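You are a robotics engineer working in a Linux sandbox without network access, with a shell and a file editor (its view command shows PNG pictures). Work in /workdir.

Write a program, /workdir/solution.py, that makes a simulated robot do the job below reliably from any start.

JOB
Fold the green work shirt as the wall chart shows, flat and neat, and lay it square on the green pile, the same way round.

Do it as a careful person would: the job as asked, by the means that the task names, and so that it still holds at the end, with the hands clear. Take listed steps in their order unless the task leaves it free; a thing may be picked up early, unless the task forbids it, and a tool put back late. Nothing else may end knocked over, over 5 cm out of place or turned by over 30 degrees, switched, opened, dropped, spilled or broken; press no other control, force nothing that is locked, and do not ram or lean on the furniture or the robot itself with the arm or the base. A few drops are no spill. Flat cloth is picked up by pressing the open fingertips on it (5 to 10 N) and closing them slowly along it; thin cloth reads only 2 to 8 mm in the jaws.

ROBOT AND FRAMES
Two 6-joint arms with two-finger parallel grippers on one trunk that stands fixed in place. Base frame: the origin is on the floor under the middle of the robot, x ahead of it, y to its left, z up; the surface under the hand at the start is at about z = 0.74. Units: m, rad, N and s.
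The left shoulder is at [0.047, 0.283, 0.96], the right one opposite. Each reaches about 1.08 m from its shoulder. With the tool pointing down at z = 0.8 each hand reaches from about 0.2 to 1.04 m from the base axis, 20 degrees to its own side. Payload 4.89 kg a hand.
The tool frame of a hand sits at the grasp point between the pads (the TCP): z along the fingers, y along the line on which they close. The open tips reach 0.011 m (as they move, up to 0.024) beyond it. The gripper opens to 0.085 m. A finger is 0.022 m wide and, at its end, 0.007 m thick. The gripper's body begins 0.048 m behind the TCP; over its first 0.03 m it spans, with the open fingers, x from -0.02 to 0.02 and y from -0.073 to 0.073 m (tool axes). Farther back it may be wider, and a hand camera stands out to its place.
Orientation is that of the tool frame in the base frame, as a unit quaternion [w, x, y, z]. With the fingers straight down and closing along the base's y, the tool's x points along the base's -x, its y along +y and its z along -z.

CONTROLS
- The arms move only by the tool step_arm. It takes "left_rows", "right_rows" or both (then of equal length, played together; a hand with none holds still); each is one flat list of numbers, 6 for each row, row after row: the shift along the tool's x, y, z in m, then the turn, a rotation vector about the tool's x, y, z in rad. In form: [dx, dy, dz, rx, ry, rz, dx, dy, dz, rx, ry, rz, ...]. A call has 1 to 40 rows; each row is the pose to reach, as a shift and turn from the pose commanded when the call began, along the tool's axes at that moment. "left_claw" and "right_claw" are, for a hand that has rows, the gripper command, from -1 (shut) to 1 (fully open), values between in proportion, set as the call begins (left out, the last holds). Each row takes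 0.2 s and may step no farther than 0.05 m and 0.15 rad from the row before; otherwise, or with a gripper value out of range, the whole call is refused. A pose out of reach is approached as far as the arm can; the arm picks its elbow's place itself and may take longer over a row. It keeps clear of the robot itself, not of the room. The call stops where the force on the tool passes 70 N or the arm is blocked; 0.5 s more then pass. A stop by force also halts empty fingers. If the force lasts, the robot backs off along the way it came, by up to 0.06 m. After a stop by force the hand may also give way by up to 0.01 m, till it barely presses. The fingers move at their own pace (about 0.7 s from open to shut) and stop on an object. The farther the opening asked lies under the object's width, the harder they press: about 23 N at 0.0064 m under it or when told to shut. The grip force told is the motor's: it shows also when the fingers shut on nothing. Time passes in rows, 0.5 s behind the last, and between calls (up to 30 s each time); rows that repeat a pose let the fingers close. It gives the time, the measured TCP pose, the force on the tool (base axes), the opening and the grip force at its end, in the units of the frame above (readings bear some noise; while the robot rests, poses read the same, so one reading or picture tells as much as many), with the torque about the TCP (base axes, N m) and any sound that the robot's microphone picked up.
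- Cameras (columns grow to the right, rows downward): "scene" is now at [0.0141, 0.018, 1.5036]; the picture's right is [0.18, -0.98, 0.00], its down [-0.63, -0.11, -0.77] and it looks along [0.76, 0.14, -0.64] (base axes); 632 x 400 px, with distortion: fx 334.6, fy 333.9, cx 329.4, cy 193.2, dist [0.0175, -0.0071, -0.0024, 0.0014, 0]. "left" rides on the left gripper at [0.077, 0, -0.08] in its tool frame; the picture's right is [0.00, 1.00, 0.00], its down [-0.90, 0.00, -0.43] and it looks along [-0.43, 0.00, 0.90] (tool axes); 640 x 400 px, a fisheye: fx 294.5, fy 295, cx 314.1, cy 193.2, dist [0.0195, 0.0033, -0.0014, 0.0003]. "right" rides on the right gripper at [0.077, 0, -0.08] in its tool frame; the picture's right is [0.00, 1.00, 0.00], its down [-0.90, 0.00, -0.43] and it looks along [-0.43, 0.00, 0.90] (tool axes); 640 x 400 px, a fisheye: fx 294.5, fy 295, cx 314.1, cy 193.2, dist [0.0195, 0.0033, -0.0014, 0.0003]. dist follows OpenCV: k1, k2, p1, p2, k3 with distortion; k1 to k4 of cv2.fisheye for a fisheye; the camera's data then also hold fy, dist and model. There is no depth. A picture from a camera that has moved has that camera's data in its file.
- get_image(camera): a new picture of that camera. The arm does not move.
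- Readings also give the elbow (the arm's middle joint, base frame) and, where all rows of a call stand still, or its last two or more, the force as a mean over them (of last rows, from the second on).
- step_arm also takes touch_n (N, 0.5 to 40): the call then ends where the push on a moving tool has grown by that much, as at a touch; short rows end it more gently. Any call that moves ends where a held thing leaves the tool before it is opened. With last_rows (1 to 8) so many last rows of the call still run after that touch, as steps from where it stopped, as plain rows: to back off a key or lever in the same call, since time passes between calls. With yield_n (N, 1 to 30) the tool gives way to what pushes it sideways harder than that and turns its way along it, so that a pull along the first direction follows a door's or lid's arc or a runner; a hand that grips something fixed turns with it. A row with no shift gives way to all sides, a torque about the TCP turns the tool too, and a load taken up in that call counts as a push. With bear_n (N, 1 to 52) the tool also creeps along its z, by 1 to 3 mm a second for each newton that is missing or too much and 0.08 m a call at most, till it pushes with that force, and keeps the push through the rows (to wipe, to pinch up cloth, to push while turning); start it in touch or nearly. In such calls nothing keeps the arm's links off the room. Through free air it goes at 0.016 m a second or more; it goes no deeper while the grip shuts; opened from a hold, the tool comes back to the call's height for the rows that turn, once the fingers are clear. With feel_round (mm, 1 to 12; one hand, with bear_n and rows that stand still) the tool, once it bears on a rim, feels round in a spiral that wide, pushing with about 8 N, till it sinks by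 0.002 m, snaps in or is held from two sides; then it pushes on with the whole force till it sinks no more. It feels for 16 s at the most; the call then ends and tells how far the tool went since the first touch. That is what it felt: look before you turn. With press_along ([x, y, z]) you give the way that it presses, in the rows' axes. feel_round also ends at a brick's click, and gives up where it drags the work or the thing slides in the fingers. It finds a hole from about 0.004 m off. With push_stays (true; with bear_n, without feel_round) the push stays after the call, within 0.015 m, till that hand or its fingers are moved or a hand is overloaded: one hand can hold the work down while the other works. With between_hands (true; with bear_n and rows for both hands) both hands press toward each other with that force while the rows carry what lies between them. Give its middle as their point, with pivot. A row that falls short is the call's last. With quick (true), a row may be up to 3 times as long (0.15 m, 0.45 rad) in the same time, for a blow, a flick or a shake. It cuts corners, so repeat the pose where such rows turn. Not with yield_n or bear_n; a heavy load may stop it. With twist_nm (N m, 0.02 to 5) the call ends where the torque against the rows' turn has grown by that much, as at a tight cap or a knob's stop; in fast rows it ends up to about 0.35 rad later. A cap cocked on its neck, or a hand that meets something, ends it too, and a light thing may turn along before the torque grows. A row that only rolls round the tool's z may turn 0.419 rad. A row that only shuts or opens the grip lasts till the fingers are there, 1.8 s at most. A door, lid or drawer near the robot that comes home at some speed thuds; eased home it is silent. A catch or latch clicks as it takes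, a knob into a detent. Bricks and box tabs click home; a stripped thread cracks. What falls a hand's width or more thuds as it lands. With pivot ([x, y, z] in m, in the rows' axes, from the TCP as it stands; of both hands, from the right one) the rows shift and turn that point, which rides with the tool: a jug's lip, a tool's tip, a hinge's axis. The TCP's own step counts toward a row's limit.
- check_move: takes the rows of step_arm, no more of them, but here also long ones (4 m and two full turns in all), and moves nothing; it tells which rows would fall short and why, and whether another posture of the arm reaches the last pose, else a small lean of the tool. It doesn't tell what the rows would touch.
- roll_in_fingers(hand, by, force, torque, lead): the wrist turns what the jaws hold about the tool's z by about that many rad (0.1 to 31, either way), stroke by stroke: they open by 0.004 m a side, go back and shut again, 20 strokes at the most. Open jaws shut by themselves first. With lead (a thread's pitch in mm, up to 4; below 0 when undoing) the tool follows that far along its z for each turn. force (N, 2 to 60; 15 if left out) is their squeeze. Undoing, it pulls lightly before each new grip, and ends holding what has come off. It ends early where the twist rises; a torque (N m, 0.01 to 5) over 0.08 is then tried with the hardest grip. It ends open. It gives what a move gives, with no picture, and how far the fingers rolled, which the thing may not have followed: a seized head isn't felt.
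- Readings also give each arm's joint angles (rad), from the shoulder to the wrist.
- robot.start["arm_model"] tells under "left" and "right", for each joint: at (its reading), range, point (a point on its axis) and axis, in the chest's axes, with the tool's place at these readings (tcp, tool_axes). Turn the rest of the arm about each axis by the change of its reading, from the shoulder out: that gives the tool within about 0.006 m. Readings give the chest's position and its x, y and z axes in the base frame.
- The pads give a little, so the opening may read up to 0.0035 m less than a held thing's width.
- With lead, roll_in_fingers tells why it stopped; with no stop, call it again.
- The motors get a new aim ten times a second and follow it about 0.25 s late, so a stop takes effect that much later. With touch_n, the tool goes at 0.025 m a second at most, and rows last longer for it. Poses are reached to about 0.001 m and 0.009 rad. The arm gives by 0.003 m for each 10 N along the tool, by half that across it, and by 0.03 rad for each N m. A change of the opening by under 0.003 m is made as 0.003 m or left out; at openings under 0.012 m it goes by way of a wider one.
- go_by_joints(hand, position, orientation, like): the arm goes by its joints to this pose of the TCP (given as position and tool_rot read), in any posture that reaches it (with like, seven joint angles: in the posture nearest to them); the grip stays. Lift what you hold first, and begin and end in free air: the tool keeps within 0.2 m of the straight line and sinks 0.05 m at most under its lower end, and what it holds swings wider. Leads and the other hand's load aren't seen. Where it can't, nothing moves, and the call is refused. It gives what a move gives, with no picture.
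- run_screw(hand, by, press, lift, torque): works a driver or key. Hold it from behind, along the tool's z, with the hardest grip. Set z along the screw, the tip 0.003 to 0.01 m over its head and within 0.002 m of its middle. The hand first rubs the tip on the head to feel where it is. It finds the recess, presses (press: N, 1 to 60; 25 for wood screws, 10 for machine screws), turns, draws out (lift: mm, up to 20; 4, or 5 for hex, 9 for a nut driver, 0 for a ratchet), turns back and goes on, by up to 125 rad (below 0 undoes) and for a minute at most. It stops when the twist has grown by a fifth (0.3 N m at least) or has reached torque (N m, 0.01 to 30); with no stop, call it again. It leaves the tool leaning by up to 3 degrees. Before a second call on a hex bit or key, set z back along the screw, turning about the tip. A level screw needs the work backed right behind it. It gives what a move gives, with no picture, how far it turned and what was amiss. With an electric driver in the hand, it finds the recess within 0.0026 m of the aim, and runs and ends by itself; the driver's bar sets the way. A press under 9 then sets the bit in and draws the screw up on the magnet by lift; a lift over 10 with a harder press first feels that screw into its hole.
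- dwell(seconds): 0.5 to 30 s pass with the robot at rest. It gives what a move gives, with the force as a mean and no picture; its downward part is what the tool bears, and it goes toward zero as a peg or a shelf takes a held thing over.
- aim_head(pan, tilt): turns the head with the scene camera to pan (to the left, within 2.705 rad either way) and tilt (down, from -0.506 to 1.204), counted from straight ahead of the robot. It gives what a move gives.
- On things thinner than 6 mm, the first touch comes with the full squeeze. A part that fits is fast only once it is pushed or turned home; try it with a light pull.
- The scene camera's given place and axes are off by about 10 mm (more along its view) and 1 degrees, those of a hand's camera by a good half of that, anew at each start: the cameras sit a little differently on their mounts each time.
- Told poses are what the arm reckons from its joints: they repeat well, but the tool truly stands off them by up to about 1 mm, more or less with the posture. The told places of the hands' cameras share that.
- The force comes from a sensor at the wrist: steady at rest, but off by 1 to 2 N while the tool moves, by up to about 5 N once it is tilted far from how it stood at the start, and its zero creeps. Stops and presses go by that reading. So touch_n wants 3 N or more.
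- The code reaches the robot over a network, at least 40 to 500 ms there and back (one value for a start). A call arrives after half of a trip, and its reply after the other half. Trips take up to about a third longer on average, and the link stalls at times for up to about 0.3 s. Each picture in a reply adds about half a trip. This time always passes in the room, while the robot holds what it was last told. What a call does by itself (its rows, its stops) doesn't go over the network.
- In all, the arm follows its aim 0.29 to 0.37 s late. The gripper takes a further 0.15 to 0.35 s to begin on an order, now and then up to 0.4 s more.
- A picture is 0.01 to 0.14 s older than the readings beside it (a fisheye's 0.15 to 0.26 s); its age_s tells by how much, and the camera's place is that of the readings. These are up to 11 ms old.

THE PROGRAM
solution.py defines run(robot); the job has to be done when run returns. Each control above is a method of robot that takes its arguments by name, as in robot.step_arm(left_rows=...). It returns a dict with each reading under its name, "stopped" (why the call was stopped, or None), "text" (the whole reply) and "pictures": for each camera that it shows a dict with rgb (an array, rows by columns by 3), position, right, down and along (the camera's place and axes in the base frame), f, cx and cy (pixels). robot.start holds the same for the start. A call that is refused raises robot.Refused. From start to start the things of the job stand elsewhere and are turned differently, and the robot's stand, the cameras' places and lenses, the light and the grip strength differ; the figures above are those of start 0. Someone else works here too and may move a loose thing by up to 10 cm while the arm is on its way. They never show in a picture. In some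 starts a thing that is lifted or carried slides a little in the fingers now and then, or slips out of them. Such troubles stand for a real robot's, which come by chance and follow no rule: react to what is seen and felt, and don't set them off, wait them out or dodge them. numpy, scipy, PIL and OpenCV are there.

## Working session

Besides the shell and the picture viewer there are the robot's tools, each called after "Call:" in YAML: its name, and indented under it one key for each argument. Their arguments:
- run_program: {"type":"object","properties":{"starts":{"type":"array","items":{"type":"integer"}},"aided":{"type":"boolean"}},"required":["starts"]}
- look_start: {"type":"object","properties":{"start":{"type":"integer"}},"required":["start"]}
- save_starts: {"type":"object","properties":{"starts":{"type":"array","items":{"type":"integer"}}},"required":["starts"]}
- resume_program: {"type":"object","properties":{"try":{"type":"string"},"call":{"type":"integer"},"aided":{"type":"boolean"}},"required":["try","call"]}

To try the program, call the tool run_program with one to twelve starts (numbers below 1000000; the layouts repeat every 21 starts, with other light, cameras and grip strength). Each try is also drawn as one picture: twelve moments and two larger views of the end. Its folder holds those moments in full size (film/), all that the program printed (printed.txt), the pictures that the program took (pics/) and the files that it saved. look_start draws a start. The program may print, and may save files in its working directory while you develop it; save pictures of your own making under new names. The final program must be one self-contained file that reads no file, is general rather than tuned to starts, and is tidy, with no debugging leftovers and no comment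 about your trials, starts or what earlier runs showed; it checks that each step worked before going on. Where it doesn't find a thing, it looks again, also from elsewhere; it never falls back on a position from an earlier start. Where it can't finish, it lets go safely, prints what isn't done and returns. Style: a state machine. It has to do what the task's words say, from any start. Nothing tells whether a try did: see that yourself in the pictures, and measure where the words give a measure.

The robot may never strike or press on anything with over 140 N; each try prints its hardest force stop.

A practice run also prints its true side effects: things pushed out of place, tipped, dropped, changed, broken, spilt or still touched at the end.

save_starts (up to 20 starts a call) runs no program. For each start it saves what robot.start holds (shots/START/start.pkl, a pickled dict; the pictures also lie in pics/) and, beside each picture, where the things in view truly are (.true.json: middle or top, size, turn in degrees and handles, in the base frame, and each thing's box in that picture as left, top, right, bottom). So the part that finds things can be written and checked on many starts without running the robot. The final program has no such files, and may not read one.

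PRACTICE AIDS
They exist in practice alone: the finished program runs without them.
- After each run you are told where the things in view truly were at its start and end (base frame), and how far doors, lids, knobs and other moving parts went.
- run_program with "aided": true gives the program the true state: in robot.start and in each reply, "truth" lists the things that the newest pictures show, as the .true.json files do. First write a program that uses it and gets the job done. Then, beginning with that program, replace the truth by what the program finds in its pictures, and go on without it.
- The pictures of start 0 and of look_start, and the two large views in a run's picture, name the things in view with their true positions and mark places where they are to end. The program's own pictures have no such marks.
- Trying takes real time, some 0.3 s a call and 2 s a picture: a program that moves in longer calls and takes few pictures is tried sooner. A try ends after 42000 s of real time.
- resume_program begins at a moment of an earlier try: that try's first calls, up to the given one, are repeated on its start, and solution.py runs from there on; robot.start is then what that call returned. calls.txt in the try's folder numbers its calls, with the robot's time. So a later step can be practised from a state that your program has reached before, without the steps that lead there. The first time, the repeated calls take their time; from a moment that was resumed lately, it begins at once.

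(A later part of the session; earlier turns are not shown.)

```bash
cd /workdir && cat src/s4_states.py
```

```text
# ---------------------------------------------------------------- ways of the hands

QUARTER = np.pi / 2
CORNER_INSET, EDGE_INSET, SIDE_INSET = 0.021, 0.018, 0.028
LAY_SPEED = 0.25
NEAREST_X, LEFTMOST_HEM = 0.3, 0.35

# Where a hand looks from, as (shift, height); the later ones are for a second look.
VIEWPOINTS = (((0.0, 0.0), 0.42), ((-0.05, 0.04), 0.48), ((0.06, -0.03), 0.45))

# The sides: how much more the first is folded in at the hem than at the shoulder, the width aimed at, and the
# length that the second fold's bend takes up at each hand.
FIRST_RISE, STRIP_WIDTH, SIDE_LOSS = 0.052, 0.265, {LEFT: 0.005, RIGHT: 0.035}

# The hem: how high it is lifted, how far that draws the shirt along, how far it is carried over, and by how much
# the hands part to keep it taut.
HEM_LIFT, HEM_DRAWS, HEM_TRAVEL, HEM_SPREAD = 0.27, 0.11, 0.52, 0.023

# Laying the packet on the pile: where its fold lands along the pile, by how much the hands are turned against the
# packet's twist, and their way as (distance before its end, height, lean).
FOLD_LANDS, TURN_SKEW = -0.177, 0.04
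TURN_PATH = ((0.345, 0.326, 0.0), (0.275, 0.28, 0.0), (0.183, 0.22, 0.1), (0.097, 0.15, 0.3), (0.035, 0.08, 0.55),
             (0.0, 0.036, 0.7))

# Where the shirt is patted flat on the pile: along its middle line, and as (along, aside) by both hands.
MIDDLE_PATS = (-0.03, -0.085, -0.13)
SIDE_PATS = ((-0.03, 0.11), (-0.095, 0.118), (-0.12, 0.09), (-0.125, 0.118))


def vantage(hand, target, yaw=0.0, height=0.42):
    """An aim from which the hand's camera has a place in the middle of its clear field."""
    base, front = arm_base(hand)[:2], heading(yaw)
    place = base + unit(target - base) * np.clip(span(hand, target), 0.4, 0.76)
    ahead, aside = np.arctan(vec((target - place) @ front + 0.077, (target - place) @ left_of(front)) / (height + 0.1))
    return Aim(above(place, height), yaw, (ahead - 0.21) * front + aside / 2 * left_of(front))


class Hold:
    """Both hands on one edge of the cloth, the left one higher by rise. Its angle points from right to left."""

    def __init__(self, room, width, left_twist, right_twist, rise=0.0):
        self.room, self.width, self.twist = room, width, {LEFT: left_twist, RIGHT: right_twist}
        self.rise = {LEFT: rise, RIGHT: 0.0}

    def at(self, middle, height, angle=QUARTER, lean=(0.0, 0.0)):
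        half = np.sqrt(self.width ** 2 - self.rise[LEFT] ** 2) / 2 * heading(angle)
        places = {hand: middle + SIDE[hand] * half for hand in HANDS}
        return {hand: Aim(above(place, max(height + self.rise[hand], self.room.ground(place) + 0.022)),
                          angle + self.twist[hand], lean) for hand, place in places.items()}

    def lay(self, end, way, length, angle=QUARTER, floor=0.0, lean=0.0, drag=0.04, height=0.022):
        """Stops that lay a hanging sheet out along a way, trailing its lower edge by drag before it stays."""
        flat = length + 0.022 - height
        return [self.at(end - (flat + drag) * way, floor + length + 0.03, angle),
                self.at(end - (flat - 0.05) * way, floor + length - 0.03, angle),
                self.at(end - 0.4 * flat * way, floor + height + 0.44 * flat, angle),
                self.at(end - 0.05 * way, floor + height + 0.04, angle, -0.7 * lean * way),
                self.at(end, floor + height, angle, -lean * way)]


def fold_arc(room, grip, way, travel, top, end_height, lean):
    """Aims that carry a pinched edge over a fold, a given distance along a way."""
    aims = []
    for share in np.linspace(0, 1, 7)[1:]:
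        place = grip.position[:2] + way * travel / 2 * (1 - np.cos(np.pi * share))
        height = max(room.ground(place) + end_height, top * travel * np.sin(np.pi * share))
        aims.append(Aim(above(place, height), grip.yaw, -lean * way * share ** 1.5))
    return aims


# ---------------------------------------------------------------- the job

MOST_FAILURES, MOST_TIME = 6, 600


class Job:
    """The state machine. Each state is a method that returns the next one, or None when all is done."""

    def __init__(self, robot):
        self.robot, self.room, self.eyes = robot, Room(), Eyes(robot)
        self.arms = Arms(robot, self.room)
        self.shirt_at, self.packet, self.fold_to_shoulders, self.pile_home = None, None, None, None
        self.keeper, self.slides, self.failures = LEFT, 0, 0
        self.done, self.after_return, self.has_looked, self.viewpoint = False, None, False, 0

    def run(self, state):
        while state:
            self.has_looked = False
            try:
                state, self.viewpoint = state(), 0
            except (Trouble, Unlike, self.robot.Refused) as problem:
                print(f'{state.__name__}: {problem}')
                if isinstance(problem, Unlike) and self.has_looked and self.viewpoint + 1 < len(VIEWPOINTS):
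                    self.viewpoint += 1
                else:
                    self.failures, self.viewpoint = self.failures + 1, 0
                    state = self.recovery(state, problem)
        print('Done: the shirt lies folded on the pile.' if self.done else 'Not done: folding the shirt onto the pile.')
        if self.pile_is_away():
            print('Not done: putting the pile back in its place.')

    # -- helpers

    def spot(self, point, inward, inset, height=0.003, near=0.0):
        """A pinch at an inset from a tip or an edge, closing across the way into the cloth; deeper after a miss."""
        return Aim(above(point + (inset + 0.005 * self.arms.misses) * inward, height),
                   near + wrap(angle_of(inward) - near), level=True)

    def hanging(self, top, kind):
        """The depths under a point at which the head's camera sees a kind of surface, one for each small patch."""
        view, window = self.eyes.view('scene'), cells((-0.12, 0.1), (0.12, top[2] - TABLE), 0.005)
        points = (top + np.dstack([0 * window[..., 0], window * [1, -1]])).astype('f4')
        return window[opened(cv2.remap(view.kinds, *view.pixels(points), cv2.INTER_NEAREST) == kind, 1), 1]

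    def look(self, targets, inward=0.0):
        """Views of a place by each of these hands, turned inward by an angle; they first let go of what they hold."""
        self.has_looked, (shift, height) = True, VIEWPOINTS[self.viewpoint]
        stop = {hand: vantage(hand, target + shift, -SIDE[hand] * inward, height) for hand, target in targets.items()}
        if any(hand in self.arms.shut or self.arms.height(hand) < 0.15 for hand in stop):
            self.arms.let_go(list(stop), [stop])
        else:
            self.arms.half_turns.update(dict.fromkeys(stop, 0.0))
            self.arms.move([stop], rest=2, opening=PINCH_OPENING)
        return [self.eyes.view(hand) for hand in stop]

    def inspect(self):
        """The shirt's shape where it was last known to lie, seen by both hands."""
        views = self.look({hand: self.shirt_at + [0.0, 0.17 * SIDE[hand]] for hand in HANDS}, QUARTER)
        shape = Shape(views, self.room)
        self.shirt_at = shape.middle
        return shape

    def middle_of_strip(self):
        room = self.room
        return vec(max(room.front + 0.3, 0.55), np.clip(-0.06, room.right() + 0.17, room.left - 0.3))

    def hem_hold(self, width=0.42):
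        return Hold(self.room, width, -0.75 * np.pi, -0.25 * np.pi)

    # -- states

    def survey(self):
        """Calibrate the hand cameras and find the table, the pile and the shirt."""
        room, views = self.room, [self.eyes.first[hand] for hand in HANDS]
        for aside in (0.0, -0.08, 0.08):
            for stop in ({LEFT: Aim((0.46, 0.24 + aside, 1.16), 0.0, (-0.22, 0.0)),
                          RIGHT: Aim((0.52, -0.3 + aside, 1.18), 0.0, (-0.05, -0.1))},
                         {LEFT: Aim((0.6, 0.2 + aside, 1.12), -1.5),
                          RIGHT: Aim((0.6, -0.26 + aside, 1.12), 1.5, (0.0, -0.15))}):
                self.arms.move([stop], rest=3)
                views += [self.eyes.view(hand) for hand in HANDS]
            if calibrate(views, self.eyes.mounts) and find_room(views, room):
                room.pile = find_pile(views, cells((room.front, room.wall), (room.back, 0.3)))
            if room.pile:
                break
        else:
            raise Unlike('the pile is not in sight')
        find_clutter(views, room)
        self.shirt_at = Shape(views, room).middle
        self.robot.aim_head(pan=angle_of(self.middle_of_strip()), tilt=0.62)
        return self.take_heap

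    def doubled_hold(self):
        """The hold in which the shirt hangs doubled, and the stop at which it is stretched."""
        hold = Hold(self.room, 0.5, -1.1 * np.pi, 0.0)
        return hold, hold.at(vec(max(self.room.front + 0.18, 0.46), self.middle_of_strip()[1] + 0.03), 0.54)

    def take_heap(self):
        """The right hand takes the chest by its print, and the left hand the hem corner farthest from it."""
        shape = self.inspect()
        gear = shape.find_print(0.025)
        expect(gear is not None, 'the print does not show')
        tip, inward = shape.tip(lambda points: np.linalg.norm(points - gear.middle, axis=1), 0.03)
        away = unit(gear.middle - tip)
        rim = shape.tip(lambda points: points @ away)[0] - gear.middle
        chest = gear.middle + (rim / 2 if norm(rim) < 0.08 else 0.0)
        hang = self.doubled_hold()[1]
        corner = self.spot(tip - 0.008 * left_of(inward), heading(angle_of(inward) - 0.1), 0.015, 0.004, near=-1.0)
        self.arms.pinch({LEFT: corner, RIGHT: self.spot(chest, -away, 0.0, 0.012, near=2.0)},
                        [hang, {**hang, LEFT: self.hem_hold().at(self.middle_of_strip(), 0.7)[LEFT]}], 0.036)
        return self.lay_half_folded

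    def lay_doubled(self, least):
        """Stretch the shirt between the hands and lay it down, what hangs lowest nearest to the robot."""
        arms, room, (hold, hang) = self.arms, self.room, self.doubled_hold()
        low = min(arms.height(hand) for hand in HANDS)
        arms.move([{hand: arms.here(hand).shifted(0, 0, max(low + 0.15 - arms.height(hand), 0)) for hand in HANDS},
                   hang], 0.4, rest=2)
        hold.width = arms.stretch(0.82) - 0.005
        expect(hold.width > least, 'the hands do not hold the right places')
        y, height = (min(room.left - 0.09, 0.25), 0.022) if hold.width < 0.635 else (room.left + 0.03, 0.18)
        x = min(max(room.front + 0.08, 0.36) + 0.49 - height, farthest_x(LEFT, y, 1.0))
        arms.move(hold.lay(vec(x, y - hold.width / 2), vec(1.0, 0.0), 0.43, height=height), LAY_SPEED)

    def lay_half_folded(self):
        """Stretched from a hem corner to the chest or the collar, the shirt hangs with its other hem corner lowest."""
        self.lay_doubled(0.52)
        return self.take_second_corner

    def take_second_corner(self):
        arms, held = self.arms, self.arms.place(LEFT)
        shape = Shape(self.look({RIGHT: held + [arms.height(LEFT) - 0.32, -0.25]}), self.room)
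        tip, inward = shape.tip(lambda points: points @ heading(0.9 * np.pi))
        expect(0.35 < norm(tip - held) + arms.height(LEFT) < 0.56, 'the second hem corner has not come out')
        arms.pinch({RIGHT: self.spot(tip, inward, CORNER_INSET)}, [self.hem_hold().at(self.middle_of_strip(), 0.7)])
        return self.hang_by_hem

    def hang_by_hem(self):
        """Hung by both hem corners the shirt falls open; it is then laid chest up, hem toward the robot."""
        arms, hold, middle = self.arms, self.hem_hold(), self.middle_of_strip()
        line = arms.place(LEFT) - arms.place(RIGHT)
        between = (arms.place(LEFT) + arms.place(RIGHT)) / 2
        hold.width = min(hold.width, norm(line))
        lifted = hold.at((between + middle) / 2, 0.45, QUARTER + wrap(angle_of(line) - QUARTER) / 2)
        hold.width = 0.41
        arms.move([{hand: arms.here(hand).shifted(0, 0, 0.15) for hand in HANDS}, lifted, hold.at(middle, 0.76)],
                  0.4, rest=2)
        hold.width = arms.stretch(0.53)
        expect(0.4 < hold.width < 0.497, 'the hands do not hold the two hem corners')
        hold.width -= 0.005
        pale = self.hanging((arms.position[LEFT] + arms.position[RIGHT]) / 2, PALE)
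        if (abs(pale - PRINT_AT - 0.02) < 0.1).sum() > 64:
            return self.swap_hands
        stops = hold.lay(vec(NEAREST_X, middle[1]), vec(-1.0, 0.0), COLLAR_AT, drag=0.06, height=0.14)
        arms.move(stops[:1], 0.35)
        arms.move(stops[1:], LAY_SPEED)
        return self.take_shoulder

    def side_hold(self, width=0.58):
        """The hold by a hem corner and its shoulder, and where the hands' middle ends laying the shirt."""
        end = vec(max(self.room.front + 0.08, 0.39), min(self.room.left - 0.04, LEFTMOST_HEM) - width / 2)
        return Hold(self.room, width, -np.pi, 0.0, FIRST_RISE), end

    def take_shoulder(self):
        """The right hand moves from its corner to where the first side fold meets the shoulder."""
        arms, hem = self.arms, self.arms.place(LEFT)
        shape = Shape(self.look({RIGHT: hem + [0.46, -0.2]}), self.room)
        gear = shape.find_print(CLOTH_HEIGHT)
        expect(gear is not None, 'the chest does not show')
        up = heading(0.0 if gear.spin is None else gear.angle_near(0.0))
        left = left_of(up)
        collar = shape.tip(lambda points: points @ (up + 0.15 * left) - ((points - gear.middle) @ left < 0.0))[0]
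        rim = shape.outline[shape.free & ((shape.outline - collar) @ left > 0.02)]
        rim = rim[abs(np.linalg.norm(rim - collar, axis=1) - COLLAR_TO_FOLD) < 0.003]
        expect(len(rim) and norm(collar - gear.middle - (COLLAR_AT - PRINT_AT) * up - 0.07 * left) < 0.06,
               'the shoulder does not lie open')
        grip = self.spot(rim[np.argmax(rim @ up)], -up, EDGE_INSET, near=np.pi)
        hold, end = self.side_hold()
        stops = hold.lay(end, vec(-1.0, 0.0), 0.5)
        arms.pinch({RIGHT: grip}, [stops[0], stops[-1]])
        return self.lay_face_down

    def lay_face_down(self):
        """Hung by hem corner and shoulder, the shirt is laid chest down, and that side is folded in."""
        arms, (hold, end) = self.arms, self.side_hold()
        line = arms.place(LEFT) - arms.place(RIGHT)
        between, angle = (arms.place(LEFT) + arms.place(RIGHT)) / 2, np.pi + wrap(angle_of(line) - np.pi)
        hold.width = min(norm(line), 0.57)
        goal = vec(self.middle_of_strip()[0] + 0.08, end[1] - 0.01)
        arms.move([hold.at(between + (goal - between) * share, height, angle + (QUARTER - angle) * share)
                   for share, height in ((0.0, 0.12), (0.25, 0.38), (0.6, 0.54), (1.0, 0.56))], 0.4, rest=2)
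        hold, end = self.side_hold(arms.stretch(0.71) - 0.01)
        expect(0.57 < hold.width < 0.68, 'the hands do not hold hem corner and shoulder')
        across = vec(1.0, 0.0)
        stops = hold.lay(end, -across, 0.5, drag=0.02)
        for aim in (stop[LEFT] for stop in stops):
            aim.position[0] = min(aim.position[0], farthest_x(LEFT, aim.position[1], 1.0))
< truncated lines 270-403 >
...way
        return shift

    def lack_of_room(self):
        """How far the packet must go to the left to lie clear of the pile, once that is within reach."""
        pile_edge = self.room.right() + self.shift_into_reach()[1]
        corners = self.packet.corners()[:, 1]
        return min(pile_edge + 0.05 - corners.min(), self.room.left - 0.035 - corners.max())

    def folded_edge(self, inset):
        """Pinches across the packet's folded edge, at an inset from its sides, and the hold that they make."""
        packet = self.packet
        grips = {hand: self.spot(packet.at(-packet.length / 2, -SIDE[hand] * (packet.width / 2 - inset)), packet.along,
                                 0.012, 0.01, near=-QUARTER).turned(SIDE[hand] * QUARTER) for hand in HANDS}
        return grips, Hold(self.room, packet.width - 2 * inset, -np.pi, -2 * np.pi)

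    def make_room(self):
        """The packet is drawn to the left by its folded edge."""
        packet, (grips, hold) = self.packet, self.folded_edge(0.04)
        start, lack = packet.at(0.012 - packet.length / 2, 0.0), self.lack_of_room()
        stops = [hold.at(start, 0.03, packet.angle + 3 * QUARTER),
                 hold.at(start + [0.0, lack - 0.015], 0.024, np.pi, (0.0, -0.5))]
        self.arms.pinch(grips, stops[1:])
        self.arms.move(stops, 0.2)
        self.arms.plan_stroke((vec(0.0, 0.04, 0.008), 1.0))
        self.shirt_at = packet.middle + [0.0, lack]
        return self.measure_packet

    def slide_pile(self, shift, lean):
        """The right hand's open fingers push the pile square to one side, as far as the shift goes that way."""
        arms, pile = self.arms, self.room.pile
        expect(self.slides < 8, 'the pile does not go where it is pushed')
        self.slides += 1
        way, size = max(((sign * way, size) for way, size in ((pile.along, pile.length), (pile.across, pile.width))
                         for sign in (-1, 1)), key=lambda side: side[0] @ shift)
        touch, travel = pile.middle - (size / 2 + 0.011) * way, float(way @ shift)

        def at(distance, height):
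            return {RIGHT: Aim(above(touch + distance * way, height), angle_of(way), lean * way, level=True)}
        arms.move([{LEFT: vantage(LEFT, vec(0.55, 0.35), -QUARTER)}])
        _, short, arms.half_turns = arms.choose_half_turns([at(-0.02, -0.002), at(travel, -0.002)])
        expect(short < 0.02, 'the side of the pile is out of reach')
        arms.move([at(0.0, 0.16), at(-0.02, 0.07), at(-0.02, -0.002)], 0.35, opening=FULL_OPENING)
        self.room.pile = pile.following(Print(pile.gear.middle + travel * way, pile.gear.height, pile.gear.spin))
        arms.move([at(distance, -0.002) for distance in np.linspace(0, travel, 2 + int(travel / 0.06))], 0.1)
        arms.move([at(travel - 0.02, 0.004), at(travel - 0.03, 0.16)], 0.25, opening=FULL_OPENING)

    def fetch_pile(self):
        if self.pile_home is None:
            self.pile_home = self.room.pile.middle
        self.slide_pile(self.shift_into_reach(), 0.0)
        return self.measure_packet

    def turn_over(self):
        """Lifted by shoulders and hem together, the packet is laid on the pile chest up, its fold first."""
        arms, pile, packet = self.arms, self.room.pile, self.packet
        bite = np.clip(2 * self.fold_to_shoulders - COLLAR_AT + 0.041, 0.06, 0.09)
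        opening, hanging = min(bite + 0.002, FULL_OPENING), self.fold_to_shoulders - bite
        start, half = packet.at(hanging + opening / 2 - packet.length / 2, 0.0), packet.width / 2 - SIDE_INSET
        grips = {hand: Aim(above(start - SIDE[hand] * half * packet.across, 0.005), packet.angle + QUARTER,
                           -0.1 * packet.along, level=True) for hand in HANDS}
        hold, angle = Hold(self.room, 2 * half + 0.005, -np.pi, -np.pi), packet.angle + 3 * QUARTER
        down = [hold.at(pile.at(FOLD_LANDS + hanging - back, 0.0), pile.gear.height + height,
                        pile.angle + QUARTER - TURN_SKEW, -lean * pile.along) for back, height, lean in TURN_PATH]
        over = start - 0.26 * packet.along
        lift = [hold.at(start - 0.03 * packet.along, 0.12, angle), hold.at(over, 0.39, angle),
                hold.at((over + pile.at(-0.18, 0.0)) / 2, 0.4, (angle + pile.angle + QUARTER) / 2), down[0]]
        arms.pinch(grips, [lift[1], down[0], down[-1]], opening)
        arms.move(lift, 0.3, rest=2)
        arms.move(down[1:], 0.2)
        arms.plan_stroke((np.r_[(bite + 0.006) * pile.along, -0.012], 0.0))
        return self.draw_collar

    def print_on_pile(self):
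        """The print of the shirt that lies on the pile, and the views of it."""
        pile, views = self.room.pile, self.look_at_pile()
        gear = find_print(views, cells(pile.middle - 0.3, pile.middle + 0.3), pile.gear.height + 0.02)
        expect(gear and gear.spin is not None, 'the chest does not lie flat on top')
        return gear, views

    def draw_collar(self):
        """Set on the neck, the fingertips slide it over the pile's collar, which gives the shirt its full length."""
        arms, pile, (gear, _) = self.arms, self.room.pile, self.print_on_pile()
        along = heading(gear.angle_near(pile.angle))
        neck = gear.middle + PRINT_TO_NECK * along
        goal = pile.gear.middle + PRINT_TO_NECK * pile.along
        shift = np.clip(pile.local(goal) - pile.local(neck), [0.0, -0.02], [0.06, 0.02])
        if shift[0] > 0.008:
            spot = Aim(above(neck - EDGE_INSET * along, pile.gear.height + 0.008), pile.angle, level=True)
            arms.set_down({RIGHT: spot}, opening=0.07)
            arms.press([RIGHT], 5.0, 6, pile.at(shift[0] + 0.004, shift[1]) - pile.middle)
        return self.smooth_chest

    def smooth_chest(self):
        """The fold is springy where the sides lie doubled, so it is patted flat there."""
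        pile = self.room.pile
        self.arms.pat([{RIGHT: Aim(above(pile.at(along, 0.0), pile.gear.height + 0.02), pile.angle, level=True)}
                       for along in MIDDLE_PATS])
        self.arms.pat([{hand: Aim(above(pile.at(along, aside * SIDE[hand]), pile.gear.height + 0.017),
                                  pile.angle - SIDE[hand] * QUARTER, level=True) for hand in HANDS}
                       for along, aside in SIDE_PATS])
        return self.check

    def look_at_pile(self):
        middle = self.room.pile.middle
        return self.look({LEFT: middle + [-0.05, 0.3], RIGHT: middle})

    def check(self):
        """The print must lie flat and in the middle on top of the pile, and no cloth may hang out."""
        pile, (gear, views) = self.room.pile, self.print_on_pile()
        grid = cells(pile.middle - 0.3, pile.middle + 0.3)
        on_table = (grid[..., 0] > self.room.front + 0.025) & (grid[..., 1] > self.room.wall + 0.025)
        out = footprint(views, grid, gear.height) & on_table & ~pile.covers(grid, 0.025)
        off = pile.local(gear.middle) - pile.local(pile.gear.middle)
        expect(abs(off).max() < 0.04 and out.sum() * CELL ** 2 < 0.0015, 'the shirt does not lie square on the pile')
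        pile.gear, self.done, self.after_return = gear, True, None
        return self.return_pile

    def pile_is_away(self):
        return self.pile_home is not None and norm(self.pile_home - self.room.pile.middle) > 0.025

    def return_pile(self):
        """If the pile has been slid, it goes back to its place."""
        if not self.pile_is_away():
            return self.after_return
        self.slide_pile(self.pile_home - self.room.pile.middle, 0.5)
        self.find_pile_again(self.look_at_pile())
        return self.return_pile

    # -- when something goes wrong

    def recovery(self, state, problem):
        """The state to go on with after a problem."""
        arms, held = self.arms, [hand for hand in HANDS if self.arms.holds(hand)]
        arms.strokes.clear()
        if state == self.survey or self.failures > MOST_FAILURES + 2:
            return None
        if self.failures > MOST_FAILURES or state == self.clear_up:
            return self.give_up
        if state in (self.make_room, self.fetch_pile, self.turn_over):
            state = self.measure_packet
        if state in (self.draw_collar, self.smooth_chest):
            state = self.check
        if isinstance(problem, Missed) and arms.misses <= 2:
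            return state
        if not isinstance(problem, Unlike) and not arms.shut and state in (
                self.fold_second_side, self.fold_hem_up, self.measure_packet, self.check, self.return_pile):
            return state
        arms.misses = 0
        if state == self.return_pile:
            return None
        if arms.state['time'] > MOST_TIME:
            return self.give_up
        if state == self.check or self.pile_is_away():
            self.after_return = self.take_packet if state == self.check else self.take_any
            return self.clear_up
        if not held or state in (self.take_heap, self.take_any, self.take_second_corner):
            self.shirt_at = self.middle_of_strip()
            return self.take_any
        if RIGHT in held and state in (self.hang_by_hem, self.swap_hands, self.fold_hem_up):
            return self.hand_over
        if state != self.lay_diagonal or self.keeper not in held:
            self.keeper = held[0]
        return self.take_tail

    def aside(self, hand):
        """A stop that takes a hand out of the other's way."""
        return {hand: Aim(above((0.5, self.middle_of_strip()[1] + 0.42 * SIDE[hand]), 0.42), -SIDE[hand] * QUARTER)}

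    def hang_from(self, hand):
        """The other hand lets go, and the shirt is hung from this one alone."""
        arms = self.arms
        arms.let_go([OTHER[hand]], [self.aside(OTHER[hand])])
        lifted = arms.here(hand).shifted(0, 0, max(0.3 - arms.height(hand), 0))
        arms.move([{hand: lifted}, self.hung(hand)], 0.4, rest=2)

    def hung(self, hand):
        return {hand: Aim(above(self.middle_of_strip() + [0.0, 0.04 * SIDE[hand]], 0.82), -SIDE[hand] * QUARTER)}

    def put_down(self, hand):
        """Lay the shirt down in the free strip, the held point at its near left."""
        self.hang_from(hand)
        middle = self.shirt_at = self.middle_of_strip()
        way = (((0.15, -0.02), 0.75), ((0.1, 0.0), 0.3), ((-0.18, 0.1), 0.03))
        self.arms.move([{hand: Aim(above(middle + shift, height), -SIDE[hand] * QUARTER)} for shift, height in way],
                       LAY_SPEED)

    def hand_over(self):
        """The right hand lays its hem corner down for the left hand to take."""
        self.put_down(RIGHT)
        return self.take_any

    def take_any(self):
        """Begin afresh: the left hand takes the shirt by the tip that points its way."""
        shape, nearest = self.inspect(), max(self.room.front + 0.015, 0.25)
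        tip, inward = shape.tip(lambda points: points @ heading(0.87 * np.pi) - (points[:, 0] < nearest), 0.03)
        self.arms.move([self.aside(RIGHT)])
        self.arms.pinch({LEFT: self.spot(tip, inward, CORNER_INSET, 0.005, near=-1.0)},
                        [self.hung(LEFT), {LEFT: self.hem_hold().at(self.middle_of_strip(), 0.7)[LEFT]}])
        self.keeper = LEFT
        return self.take_tail

    def take_packet(self):
        """Begin afresh with a badly folded shirt that lies on or next to the pile."""
        pile = self.room.pile
        chest = self.spot(pile.at(0.04, 0.03), vec(0.0, 1.0), 0.0, pile.gear.height + 0.012)
        self.arms.move([self.aside(LEFT)])
        self.arms.pinch({RIGHT: chest}, [self.hung(RIGHT)])
        self.keeper = RIGHT
        return self.take_tail

    def take_tail(self):
        """What hangs lowest from one hand is a hem corner or a sleeve: it is trailed out on the table."""
        arms, hand = self.arms, self.keeper
        expect(arms.state['time'] < MOST_TIME, 'the shirt does not come open')
        self.hang_from(hand)
        length = self.hanging(arms.position[hand], GREEN).max(initial=0.4)
        start = vec(max(self.room.front + 0.04, 0.36), self.middle_of_strip()[1] - 0.04 * SIDE[hand])
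        end = start + [0.34, 0.17 * SIDE[hand]]
        arms.move([{hand: Aim(above(start, min(length + 0.03, 0.8)), -SIDE[hand] * QUARTER)}], 0.35)
        arms.move([{hand: Aim(above(end, length - 0.27), -SIDE[hand] * QUARTER)}], LAY_SPEED)
        return self.pinch_tail

    def pinch_tail(self):
        """The free hand takes the tail. After two rounds the hands hold a hem corner and the opposite sleeve."""
        arms, hand, kept = self.arms, OTHER[self.keeper], self.arms.place(self.keeper)
        way = unit(vec(-2.0, SIDE[hand]))
        tip, inward = Shape(self.look({hand: kept + 0.33 * way}), self.room).tip(lambda points: points @ way)
        long = arms.height(self.keeper) > 0.39
        arms.pinch({hand: self.spot(tip, inward, CORNER_INSET, 0.004, near=-SIDE[hand])},
                   [self.doubled_hold()[1] if long else self.hung(hand)])
        self.keeper = hand
        return self.lay_diagonal if long else self.take_tail

    def lay_diagonal(self):
        self.lay_doubled(0.68)
        return self.take_collar

    def take_collar(self):
        """With the diagonal laid down, the tip on the near right is the collar, if the left hand has the hem."""
        arms = self.arms
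        shape = Shape(self.look({RIGHT: arms.place(LEFT) + [-0.22, -0.5]}), self.room)
        tip, inward = shape.tip(lambda points: points @ heading(-0.886 * np.pi))
        arms.pinch({RIGHT: self.spot(tip, inward, CORNER_INSET, 0.004, near=1.0)}, [self.doubled_hold()[1]])
        return self.lay_half_folded

    def swap_hands(self):
        """The chest faces the robot: the hem is laid down lengthwise, so that the hands can change corners."""
        hold, middle = self.hem_hold(), self.middle_of_strip()
        self.shirt_at = middle = vec(max(self.room.front + 0.29, 0.56), middle[1])
        self.arms.move([hold.at(middle + [0.0, -0.05], 0.7, 0.0)], 0.3)
        self.arms.move([hold.at(middle + [0.0, -0.07], 0.24, 0.0), hold.at(middle + [0.0, 0.15], 0.03, 0.0)], LAY_SPEED)
        return self.take_hem

    def take_hem(self):
        shape = self.inspect()
        self.arms.pinch({hand: self.spot(*shape.tip(lambda points: points @ vec(-0.6 * SIDE[hand], 1.0)), CORNER_INSET,
                                         near=-1.0 if hand == LEFT else 4.0) for hand in HANDS},
                        [self.hem_hold().at(self.middle_of_strip(), 0.7)])
        return self.hang_by_hem

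    def clear_up(self):
        """Set down what is held and take the hands away."""
        for hand in HANDS:
            if self.arms.holds(hand) and self.arms.height(hand) > 0.1:
                self.put_down(hand)
                break
        self.arms.let_go(HANDS)
        return self.return_pile

    def give_up(self):
        self.after_return = None
        return self.clear_up


def run(robot):
    job = Job(robot)
    job.run(job.survey)
```

```bash
cd /workdir && sed -n 268,405p src/s4_states.py
```

```text
        for aim in (stop[LEFT] for stop in stops):
            aim.position[0] = min(aim.position[0], farthest_x(LEFT, aim.position[1], 1.0))
        shoulder, corner = stops[-1][RIGHT], stops[-1][LEFT]
        stops += [{RIGHT: shoulder, LEFT: Aim(above(corner.position[:2] + share * (FIRST_RISE + 0.01) * across, height),
                                              corner.yaw, -lean * across)}
                  for share, height, lean in ((0.65, 0.052, 0.4), (1.0, 0.022, 0.6))]
        arms.move(stops[:1], 0.35)
        arms.move(stops[1:], LAY_SPEED)
        self.shirt_at = end + [0.2, -0.02]
        return self.smooth_first_side

    def measure_from_hem(self, shape):
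        """For a shirt with its hem to the left: the near hem corner and the ways to the collar and across."""
        corner = shape.tip(lambda points: points @ vec(-1.0, 1.0))[0]
        point, up = shape.edge(corner, vec(0.0, -1.0), vec(-1.0, 0.0), 0.05, 0.5)
        across = left_of(up)
        hem = shape.profile(point, across, -up, 0.03, 0.25)
        expect(len(hem) >= 6, 'the hem is not in sight')
        return point - up * np.median(hem[:, 1]), up, across

    def smooth_first_side(self):
        """The left hand moves from the corner to the fold. Lifted by the fold, side and sleeve fall smooth."""
        arms, shoulder = self.arms, self.arms.place(RIGHT)
        shape = Shape(self.look({LEFT: self.shirt_at + [-0.05, 0.2]}, QUARTER), self.room)
        origin, up, across = self.measure_from_hem(shape)
        expect(0.275 < (shape.tip(lambda points: points @ (across - up))[0] - origin) @ across < 0.41,
               'the first side is not folded in')
        grip = self.spot(origin + 0.016 * up, across, 0.015, 0.0045).turned(-QUARTER)
        hem = grip.position[:2]
        end = vec(min(hem[0], shoulder[0]) - 0.02, (hem[1] + shoulder[1]) / 2)
        stops = Hold(self.room, norm(hem - shoulder), -np.pi, 0.0).lay(end, vec(-1.0, 0.0), 0.24, lean=0.5, drag=0.025)
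        arms.pinch({LEFT: grip}, [stops[0], stops[-1]])
        arms.move([{hand: arms.here(hand).shifted(0.03, 0, 0.05) for hand in HANDS}, *stops], LAY_SPEED)
        arms.plan_stroke((vec(-0.05, 0.0, 0.0), 1.0))
        return self.fold_second_side

    def fold_second_side(self):
        """The far hem corner and the far sleeve are carried over toward the robot."""
        shape = self.inspect()
        origin, up, across = self.measure_from_hem(shape)
        corner = shape.tip(lambda points: points @ (across - up))[0]
        sleeve = shape.tip(lambda points: points @ (across + 0.25 * up))
        gear = shape.find_print(CLOTH_HEIGHT)
        expect(0.305 < (corner - origin) @ across < 0.41 and 0.41 < (sleeve[0] - origin) @ across < 0.56
               and (gear is None or gear.spin is None), 'the shirt does not lie face down with one side in')
        grips = {LEFT: self.spot(corner + 0.014 * up, -across, 0.02, near=-np.pi).turned(QUARTER),
                 RIGHT: self.spot(*sleeve, 0.024, near=np.pi).turned(-QUARTER)}
        flaps = {hand: (grip.position[:2] - origin) @ across - STRIP_WIDTH for hand, grip in grips.items()}
        stops = as_stops({hand: fold_arc(self.room, grip, -across, 2 * flaps[hand] - SIDE_LOSS[hand], 0.38, 0.024, 0.6)
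                          for hand, grip in grips.items()})
        self.arms.pinch(grips, stops[2::3])
        self.arms.move(stops, LAY_SPEED)
        self.arms.plan_stroke((np.r_[-0.05 * across, 0.0], 1.0))
        self.shirt_at = origin + up * COLLAR_AT / 2 + across * STRIP_WIDTH / 2
        return self.fold_hem_up

    def hem_path(self, grips, up, drag):
        """Stops that carry the hem over. Lifting it first draws the whole shirt a given distance toward its hem."""
        paths = {}
        for hand, grip in grips.items():
            apart = (grip.position - grips[OTHER[hand]].position)[:2]
            taut = grip.shifted(*(unit(apart) * HEM_SPREAD / 2), 0)
            drawn = taut.shifted(*(-drag * up), 0)
            paths[hand] = [taut.shifted(0, 0, 0.015), Aim(drawn.position + [*(HEM_DRAWS * up), HEM_LIFT], grip.yaw),
                           *fold_arc(self.room, drawn, up, HEM_TRAVEL - apart @ up, 0.46, 0.032, 0.75)[2:]]
        return as_stops(paths)

    def fold_hem_up(self):
        """Both hem corners are carried over to the shoulders, as far from the pile as the arms allow."""
        arms, shape = self.arms, self.inspect()
        origin, up, across = self.measure_from_hem(shape)
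        widths = shape.profile(origin, up, across, 0.03, 0.45)[:, 1]
        expect(len(widths) >= 20 and np.percentile(abs(widths - STRIP_WIDTH), 90) < 0.035,
               'the sides are not folded to width')
        up = unit(up + shape.edge(origin, up, across, 0.03, 0.5)[1])
        across = left_of(up)
        corners = [self.spot(shape.tip(lambda points: points @ (sign * across - up))[0] - sign * SIDE_INSET * across,
                             up, 0.0225, 0.005).turned(QUARTER) for sign in (-1, 1)]
        hem = origin + across * STRIP_WIDTH / 2
        self.packet = Box(hem + up * (COLLAR_AT - FOLDED_LENGTH / 2), angle_of(up), FOLDED_LENGTH, STRIP_WIDTH)
        wanted = max(self.lack_of_room(), 1.15 * (span(LEFT, hem + HEM_TRAVEL * up) - 0.98), HEM_DRAWS)
        plans = []
        for grips in (dict(zip(HANDS, corners)), dict(zip(HANDS, corners[::-1]))):
            for drag in np.arange(wanted, 0.06, -0.025):
                stops = self.hem_path(grips, up, drag)
                plans.append((arms.choose_half_turns([grips, stops[1], stops[-1]])[0] - 4 * drag, grips, stops, drag))
        _, grips, stops, drag = min(plans, key=lambda plan: plan[0])
        arms.pinch(grips, [stops[1], stops[-1]], 0.055)
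        arms.move(stops, LAY_SPEED)
        arms.plan_stroke((np.r_[0.045 * up, -0.011], 0.3), (np.r_[0.07 * up, -0.003], 0.0))
        self.shirt_at = self.packet.at(-drag, 0.0)
        return self.measure_packet

    def find_pile_again(self, views):
        """The pile may have been moved; keep the newer sight of it if it is a clear one."""
        pile = self.room.pile
        gear = find_print(views, cells(pile.middle - 0.22, pile.middle + 0.22), pile.gear.height)
        if gear and gear.spin is not None:
            self.room.pile = pile.following(gear)

    def measure_packet(self):
        """Find the packet by its folded edge, and see whether both hands can lay it on the pile."""
        room = self.room
        views = self.look({LEFT: self.shirt_at + [0.0, 0.12],
                           RIGHT: (self.shirt_at + [0.0, -0.25] + room.pile.middle) / 2}, QUARTER)
        self.find_pile_again(views)
        shape = Shape(views, room)
        corner = shape.tip(lambda points: points @ vec(-1.0, 1.0))[0]
        point, across = shape.edge(corner, vec(1.0, 0.0), vec(0.0, 1.0), 0.03, 0.24)
        up = -left_of(across)
        sides = [shape.profile(point, up, sign * across, 0.02, 0.14)[:, 1] for sign in (-1, 1)]
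        expect(min(len(side) for side in sides) >= 5, 'the packet is not in sight')
        near, far = -np.median(sides[0]), np.median(sides[1])
        expect(abs(far - near - STRIP_WIDTH) < 0.035, 'the packet is not of the right width')
        self.shirt_at = point + across * (near + far) / 2 + up * FOLDED_LENGTH / 2
        self.packet = Box(self.shirt_at, angle_of(up), FOLDED_LENGTH, far - near)
        if self.lack_of_room() > 0.025:
            return self.make_room
        if norm(self.shift_into_reach()) > 0.025:
            return self.fetch_pile
        rims = [shape.profile(self.packet.at(-FOLDED_LENGTH / 2, sign * (self.packet.width / 2 - SIDE_INSET)),
                              across, up, -0.01, 0.011)[:, 1] for sign in (-1, 1)]
        expect(all(len(rim) and 0.31 < np.median(rim) < 0.38 for rim in rims), 'the shoulders do not lie flat')
        self.fold_to_shoulders = np.mean([np.median(rim) for rim in rims])
        return self.turn_over

    def shift_into_reach(self):
        """How far the pile must be slid, sideways and then toward the robot, for the left hand to reach over it."""
        room, pile = self.room, self.room.pile
        place, steps = pile.at(pile.length / 2, pile.width / 2 - 0.03), np.arange(0.0, 0.5, 0.005)
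        shift = vec(0.0, 0.0)
        for way, most in ((pile.across, room.left - 0.43 - room.right()),
                          (-pile.along, pile.middle[0] - pile.length / 2 - max(room.front - 0.09, 0.345))):
            if span(LEFT, place + shift) > 1.02:
                needed = next((step for step in steps if span(LEFT, place + shift + step * way) < 0.98), most)
                shift += max(min(needed, most), 0.0) * way
        return shift
```

```bash
cd /workdir && cat src/s3_motion.py
```

```text
# ---------------------------------------------------------------- motion

PINCH_OPENING, FULL_OPENING = 0.045, 0.085
TIP_TRAVEL = 0.013
PINCH_FORCE, PAT_FORCE, RUB = 6.5, 10.0, 0.0012
CLOTH_STIFFNESS = 150.0
MOST_ROWS = 11
LEANS = np.array([(0.0, 0.0)] + [size * heading(a) for size in np.arange(0.12, 1.5, 0.12)
                                 for a in np.linspace(0, 2 * np.pi, 8 + 2 * int(size * 14), endpoint=False)])


class Aim:
    """Where the fingertips go, the hand's yaw, the lean wished for, and whether it must be kept along the jaws."""

    def __init__(self, position, yaw, lean=(0.0, 0.0), level=False):
        self.position, self.yaw, self.lean, self.level = np.asarray(position, float), yaw, vec(*lean), level

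    def turned(self, angle):
        return Aim(self.position, self.yaw + angle, self.lean, self.level)

    def shifted(self, x, y, z):
        return Aim(self.position + [x, y, z], self.yaw, self.lean, self.level)


def as_stops(paths):
    return [dict(zip(paths, aims)) for aims in zip(*paths.values())]


class Arms:
    """Plans and plays the moves of both arms, clear of the room and of each other.

    A stop is a dict with an Aim for each hand that moves. While a hand holds cloth, the half turns
    chosen at its pinch are added to the yaw of its aims.
    """

    def __init__(self, robot, room):
        self.robot, self.room, self.state = robot, room, dict(robot.start)
        self.position, self.lean = {}, {}
        self.yaw, self.half_turns = dict.fromkeys(HANDS, 0.0), dict.fromkeys(HANDS, 0.0)
        self.shut, self.strokes, self.misses = set(), {}, 0
        for hand in HANDS:
            self.read_pose(hand, with_turn=True)

    def measured(self, hand):
        w, x, y, z = self.state[hand + '_tool_rot']
        frame = Rotation.from_quat([x, y, z, w]).as_matrix()
        return self.state[hand + '_position'] + FINGERTIP * frame[:, 2], frame

    def read_pose(self, hand, with_turn=False):
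        self.position[hand], frame = self.measured(hand)
        if with_turn:
            lean = self.lean[hand] = unit(frame[:2, 2]) * np.arccos(np.clip(-frame[2, 2], -1, 1))
            self.yaw[hand] += wrap(angle_of(-(turn([-lean[1], lean[0], 0]) @ frame)[:, 0]) - self.yaw[hand])

    def frame(self, hand):
        return tool_frame(self.yaw[hand], self.lean[hand])

    def place(self, hand):
        return self.position[hand][:2]

    def height(self, hand):
        return self.position[hand][2] - TABLE

    def here(self, hand):
        return Aim(self.position[hand], self.yaw[hand] - self.half_turns[hand], self.lean[hand])

    def row(self, hand, shift):
        """A pose for a track: the hand as it is, moved by a level shift."""
        return self.position[hand] + np.r_[shift, 0.0], self.yaw[hand], self.lean[hand]

    def width(self, hand):
        return self.state[hand + '_gripper_width']

    def holds(self, hand):
        return hand in self.shut and 0.0006 < self.width(hand) < 0.03

    def balls(self, hand):
        return arm_shape(hand, self.position[hand], self.frame(hand)[None])[0][0]

    def best_lean(self, hand, aim, others=None, previous=None):
        """The lean that suits an aim best: (lean, the arm's balls, shortfall in m, cost)."""
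        if aim.level:
            closing = left_of(heading(aim.yaw))
            leans = np.arange(-1.0, 1.01, 0.05)[:, None] * heading(aim.yaw) + (aim.lean @ closing) * closing
        else:
            leans = np.vstack([LEANS, aim.lean])
        balls, stretch, sideways, roll = arm_shape(hand, aim.position, tool_frame(aim.yaw, leans))
        gap = (self.room.clearance(balls[:, 2:-1]) - BALL_RADII[2:-1]).min(1)
        roll += 2 * np.pi * np.round((angle_of(aim.position - arm_base(hand)) - aim.yaw - roll) / (2 * np.pi))
        short = np.maximum(stretch - STRETCH, 0) * 3 + np.maximum(0.19 - stretch, 0) + np.maximum(-gap, 0)
        short += np.maximum(0.17 - np.linalg.norm(balls[:, HUB_BALL, :2] - arm_base(hand)[:2], axis=1), 0)
        short += 0.2 * np.maximum(abs(sideways) - 0.88, 0) + 0.1 * np.maximum(abs(roll) - 2.98, 0)
        crowding = np.maximum(0.015 - gap, 0)
        if others is not None:
            squares = (balls ** 2).sum(2)[:, :, None] + (others ** 2).sum(1) - 2 * balls @ others.T
            apart = (np.sqrt(np.maximum(squares, 0)) - BALL_RADII[:, None] - BALL_RADII).min((1, 2))
            short += np.maximum(0.015 - apart, 0)
            crowding += 0.5 * np.maximum(0.05 - apart, 0)
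        cost = 200 * short + 12 * crowding + 8 * np.maximum(stretch - 0.78, 0) + ((leans - aim.lean) ** 2).sum(1)
        if previous is not None:
            cost += 0.3 * ((leans - previous) ** 2).sum(1)
        best = np.argmin(cost)
        return leans[best], balls[best], short[best], cost[best]

    def settle(self, stop, previous=None):
        """Leans for the hands at one stop: (leans, shortfall, cost)."""
        balls = {hand: None if hand in stop else self.balls(hand) for hand in HANDS}
        found = {}
        for hand in (list(stop) * 2)[:2 * len(stop) - 1]:
            found[hand] = self.best_lean(hand, stop[hand], balls[OTHER[hand]], previous and previous[hand])
            balls[hand] = found[hand][1]
        return ({hand: f[0] for hand, f in found.items()},
                sum(f[2] for f in found.values()), sum(f[3] for f in found.values()))

    def choose_half_turns(self, stops):
        """Half a turn makes no difference to a pinch: (cost, shortfall at the pinch, half turns that suit best)."""
        choices, weights = [], vec(4.0, *[1.0] * (len(stops) - 1))
        for hand, first in stops[0].items():
            scored = []
            for extra in np.pi * np.arange(-3, 4):
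                if abs(first.yaw + extra - angle_of(first.position - arm_base(hand))) < 3.3:
                    cost = weights @ [self.best_lean(hand, stop[hand].turned(extra))[3] for stop in stops]
                    scored.append((cost + 0.04 * abs(first.yaw + extra - self.yaw[hand]), extra))
            choices.append(sorted(scored)[:2])
        results = []
        for choice in itertools.product(*choices):
            extras = {**self.half_turns, **{hand: extra for hand, (_, extra) in zip(stops[0], choice)}}
            settled = [self.settle({hand: aim.turned(extras[hand]) for hand, aim in stop.items()}) for stop in stops]
            turning = sum(abs(aim.yaw + extras[hand] - self.yaw[hand]) for hand, aim in stops[0].items())
            results.append((weights @ [s[2] for s in settled] + 0.04 * turning, settled[0][1], extras))
        return min(results, key=lambda result: result[0])

    def move(self, stops, speed=0.5, wait=0, rest=0, opening=None):
        """Take the hands through the stops together, with still rows before (wait) and after (rest).

        The way is played in short calls, so that the grips are checked often.
        """
        hands = list(stops[0])
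        track = {hand: [(self.position[hand], self.yaw[hand], self.lean[hand])] * (1 + wait) for hand in hands}
        for stop in stops:
            stop = {hand: stop[hand].turned(self.half_turns[hand]) for hand in hands}
            begin = {hand: track[hand][-1] for hand in hands}
            legs = int(np.ceil(max(max(norm(stop[hand].position - begin[hand][0]) / 0.2,
                                       abs(stop[hand].yaw - begin[hand][1]), 0.01) for hand in hands)))
            for leg in range(1, legs + 1):
                t = leg / legs
                now = {hand: Aim(begin[hand][0] * (1 - t) + aim.position * t, begin[hand][1] * (1 - t) + aim.yaw * t,
                                 aim.lean * t, aim.level and leg == legs) for hand, aim in stop.items()}
                last = {hand: track[hand][-1] for hand in hands}
                leans = self.settle(now, {hand: last[hand][2] for hand in hands})[0]
                ends = {hand: (now[hand].position, now[hand].yaw, leans[hand]) for hand in hands}
                rows = max(max(norm(ends[hand][0] - last[hand][0]) / (0.2 * speed),
                               np.hypot(ends[hand][1] - last[hand][1], norm(ends[hand][2] - last[hand][2])) / 0.33)
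                           for hand in hands)
                rows = max(1, int(np.ceil(rows - 0.03)))
                for hand in hands:
                    track[hand] += [tuple(a + (b - a) * row / rows for a, b in zip(last[hand], ends[hand]))
                                    for row in range(1, rows + 1)]
        track = {hand: track[hand][1:] + track[hand][-1:] * rest for hand in hands}
        count = len(track[hands[0]])
        for part in np.array_split(range(count), np.ceil(count / MOST_ROWS)):
            self.play({hand: [poses[row] for row in part] for hand, poses in track.items()}, opening)
        for hand in hands:
            short = norm(self.measured(hand)[0] - self.position[hand]) > 0.025
            if rest or short:
                self.read_pose(hand, with_turn=short)
            if short:
                raise Trouble(f'the {hand} hand fell short of its aim')

    def play(self, track, opening=None, **feel):
        """One call: rows for a track of poses. With a stop by feel, the hands must not turn in it."""
        call = dict(feel)
        for hand, poses in track.items():
            start = self.frame(hand)
            origin = self.position[hand] - FINGERTIP * start[:, 2]
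            frames = [tool_frame(yaw, lean) for _, yaw, lean in poses]
            rows = np.array([np.r_[start.T @ (pose[0] - FINGERTIP * frame[:, 2] - origin), turn_between(start, frame)]
                             for pose, frame in zip(poses, frames)])
            steps = np.diff(np.vstack([np.zeros(6), rows]), axis=0).reshape(-1, 2, 3)
            if (np.linalg.norm(steps, axis=2) > [0.049, 0.148]).any():
                call['quick'] = True
            call[hand + '_rows'] = rows.ravel().tolist()
            if hand in self.shut:
                call[hand + '_claw'] = -1.0
            elif opening:
                call[hand + '_claw'] = float(np.clip(opening / 0.0425 - 1, -1, 1))
        self.state.update(self.robot.step_arm(**call))
        trouble = None if feel else self.state['stopped']
        if trouble and 'left the tool' in trouble and not self.shut:
            for hand in track:
                self.read_pose(hand, with_turn=True)
            return self.move([{hand: Aim(*poses[-1]).turned(-self.half_turns[hand]) for hand, poses in track.items()}],
                             0.3, opening=opening)
        for hand, poses in track.items():
            self.position[hand], self.yaw[hand], self.lean[hand] = poses[-1]
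            if feel or trouble:
                self.read_pose(hand, with_turn=bool(trouble))
        empty = [hand for hand in self.shut if not self.holds(hand) and not ('bear_n' in feel and hand in track)]
        if empty or trouble:
            raise Trouble(f'the {empty[0]} hand is empty' if empty else trouble)

    def within_reach(self, hand, aim):
        """The aim, turned a little if the hand cannot reach it as it is."""
        for twist in (0.0, 0.2, -0.2, 0.4, -0.4):
            if min(self.best_lean(hand, aim.turned(twist + extra))[2] for extra in np.pi * np.arange(-2, 3)) < 0.005:
                return aim.turned(twist)
        return aim

    def set_down(self, spots, later=(), opening=PINCH_OPENING):
        """Press the open fingertips on the cloth at these aims; later are the stops to come."""
        _, short, half_turns = self.choose_half_turns([spots, *later])
        if short > 0.02:
            raise Unlike('the cloth is out of reach')
        self.half_turns = half_turns
        shorter = TIP_TRAVEL * (opening / FULL_OPENING) ** 2
        self.move([{hand: aim.shifted(0, 0, rise - shorter) for hand, aim in spots.items()}
                   for rise in (0.115, 0.035, 0.01, 0.0)], speed=0.55, opening=opening)
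        for _ in range(3):
            if min(self.state[hand + '_wrist_force'][2] for hand in spots) < 4.0:
                self.press(spots, PINCH_FORCE, 3)

    def pinch(self, spots, later=(), opening=PINCH_OPENING):
        """Set the fingertips down and shut them on the cloth, rubbing it a little meanwhile."""
        self.set_down({hand: self.within_reach(hand, aim) for hand, aim in spots.items()}, later, opening)
        self.shut.update(spots)
        for rubs in (max(3, round(opening / 0.017)), 3, 3):
            if max(map(self.width, spots)) > 0.014:
                self.play({hand: [self.row(hand, rub * heading(self.yaw[hand])) for rub in (RUB, 0.0) * rubs]
                           for hand in spots}, bear_n=PINCH_FORCE)
        for hand in spots:
            if not 0.0018 < self.width(hand) < 0.03:
                self.misses += 1
                raise Missed(f'the {hand} hand did not catch the cloth')
        self.misses = 0

    def press(self, hands, force, rows=1, shift=(0.0, 0.0)):
        """Bear on what lies under the fingertips, and slide it by a shift."""
        self.play({hand: [self.row(hand, vec(*shift) * row / rows) for row in range(1, rows + 1)] for hand in hands},
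                  bear_n=force)

    def pat(self, stops):
        """At each of these stops the open fingertips press the cloth flat."""
        self.half_turns = self.choose_half_turns(stops[:1])[2]
        for stop in stops:
            self.move(as_stops({hand: [self.here(hand).shifted(0, 0, 0.04), aim.shifted(0, 0, 0.04), aim]
                                for hand, aim in stop.items()}), 0.25, opening=PINCH_OPENING)
            self.press(stop, PAT_FORCE)

    def plan_stroke(self, *steps):
        """How both hands smooth the cloth as they let go: each step is a shift and the share of their lean left."""
        self.strokes = dict.fromkeys(HANDS, steps)

    def let_go(self, hands, then=()):
        """Open these hands, make the planned stroke or else draw back, lift them and go on to further stops."""
        self.shut.difference_update(hands)
        self.half_turns.update(dict.fromkeys(hands, 0.0))
        stops = as_stops({hand: [Aim(self.position[hand] + shift, self.yaw[hand], self.lean[hand] * share)
                                 for shift, share in self.strokes.pop(hand, [(-0.03 * self.frame(hand)[:, 2], 1.0)])]
                          for hand in hands})
        line = self.place(LEFT) - self.place(RIGHT)
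        apart = unit(line) * np.clip(0.16 - norm(line) / 2, 0.0, 0.08)
        self.move([*stops, {hand: aim.shifted(*(SIDE[hand] * apart), 0.09) for hand, aim in stops[-1].items()}, *then],
                  wait=3, rest=2 * bool(then), opening=PINCH_OPENING)

    def tension(self):
        """The pull between the hands (N) and their distance."""
        line = self.position[LEFT] - self.position[RIGHT]
        forces = vec(*self.state['right_wrist_force']) - self.state['left_wrist_force']
        return float(forces @ unit(line)) / 2, norm(line)

    def stretch(self, most):
        """Part the hands till the cloth between them is taut; gives the distance at which it barely is."""
        for _ in range(3):
            pull, distance = self.tension()
            if pull > 2.0 or distance > most - 0.004:
                break
            way = unit(self.position[LEFT] - self.position[RIGHT])
            steps = np.linspace(0, (most - distance) / 2, 6)[1:]
            self.play({hand: [(self.position[hand] + SIDE[hand] * step * way, self.yaw[hand], self.lean[hand])
                              for step in steps] for hand in HANDS}, touch_n=3.0)
        pull, distance = self.tension()
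        return distance - max(pull - 1.2, 0.0) / CLOTH_STIFFNESS
```

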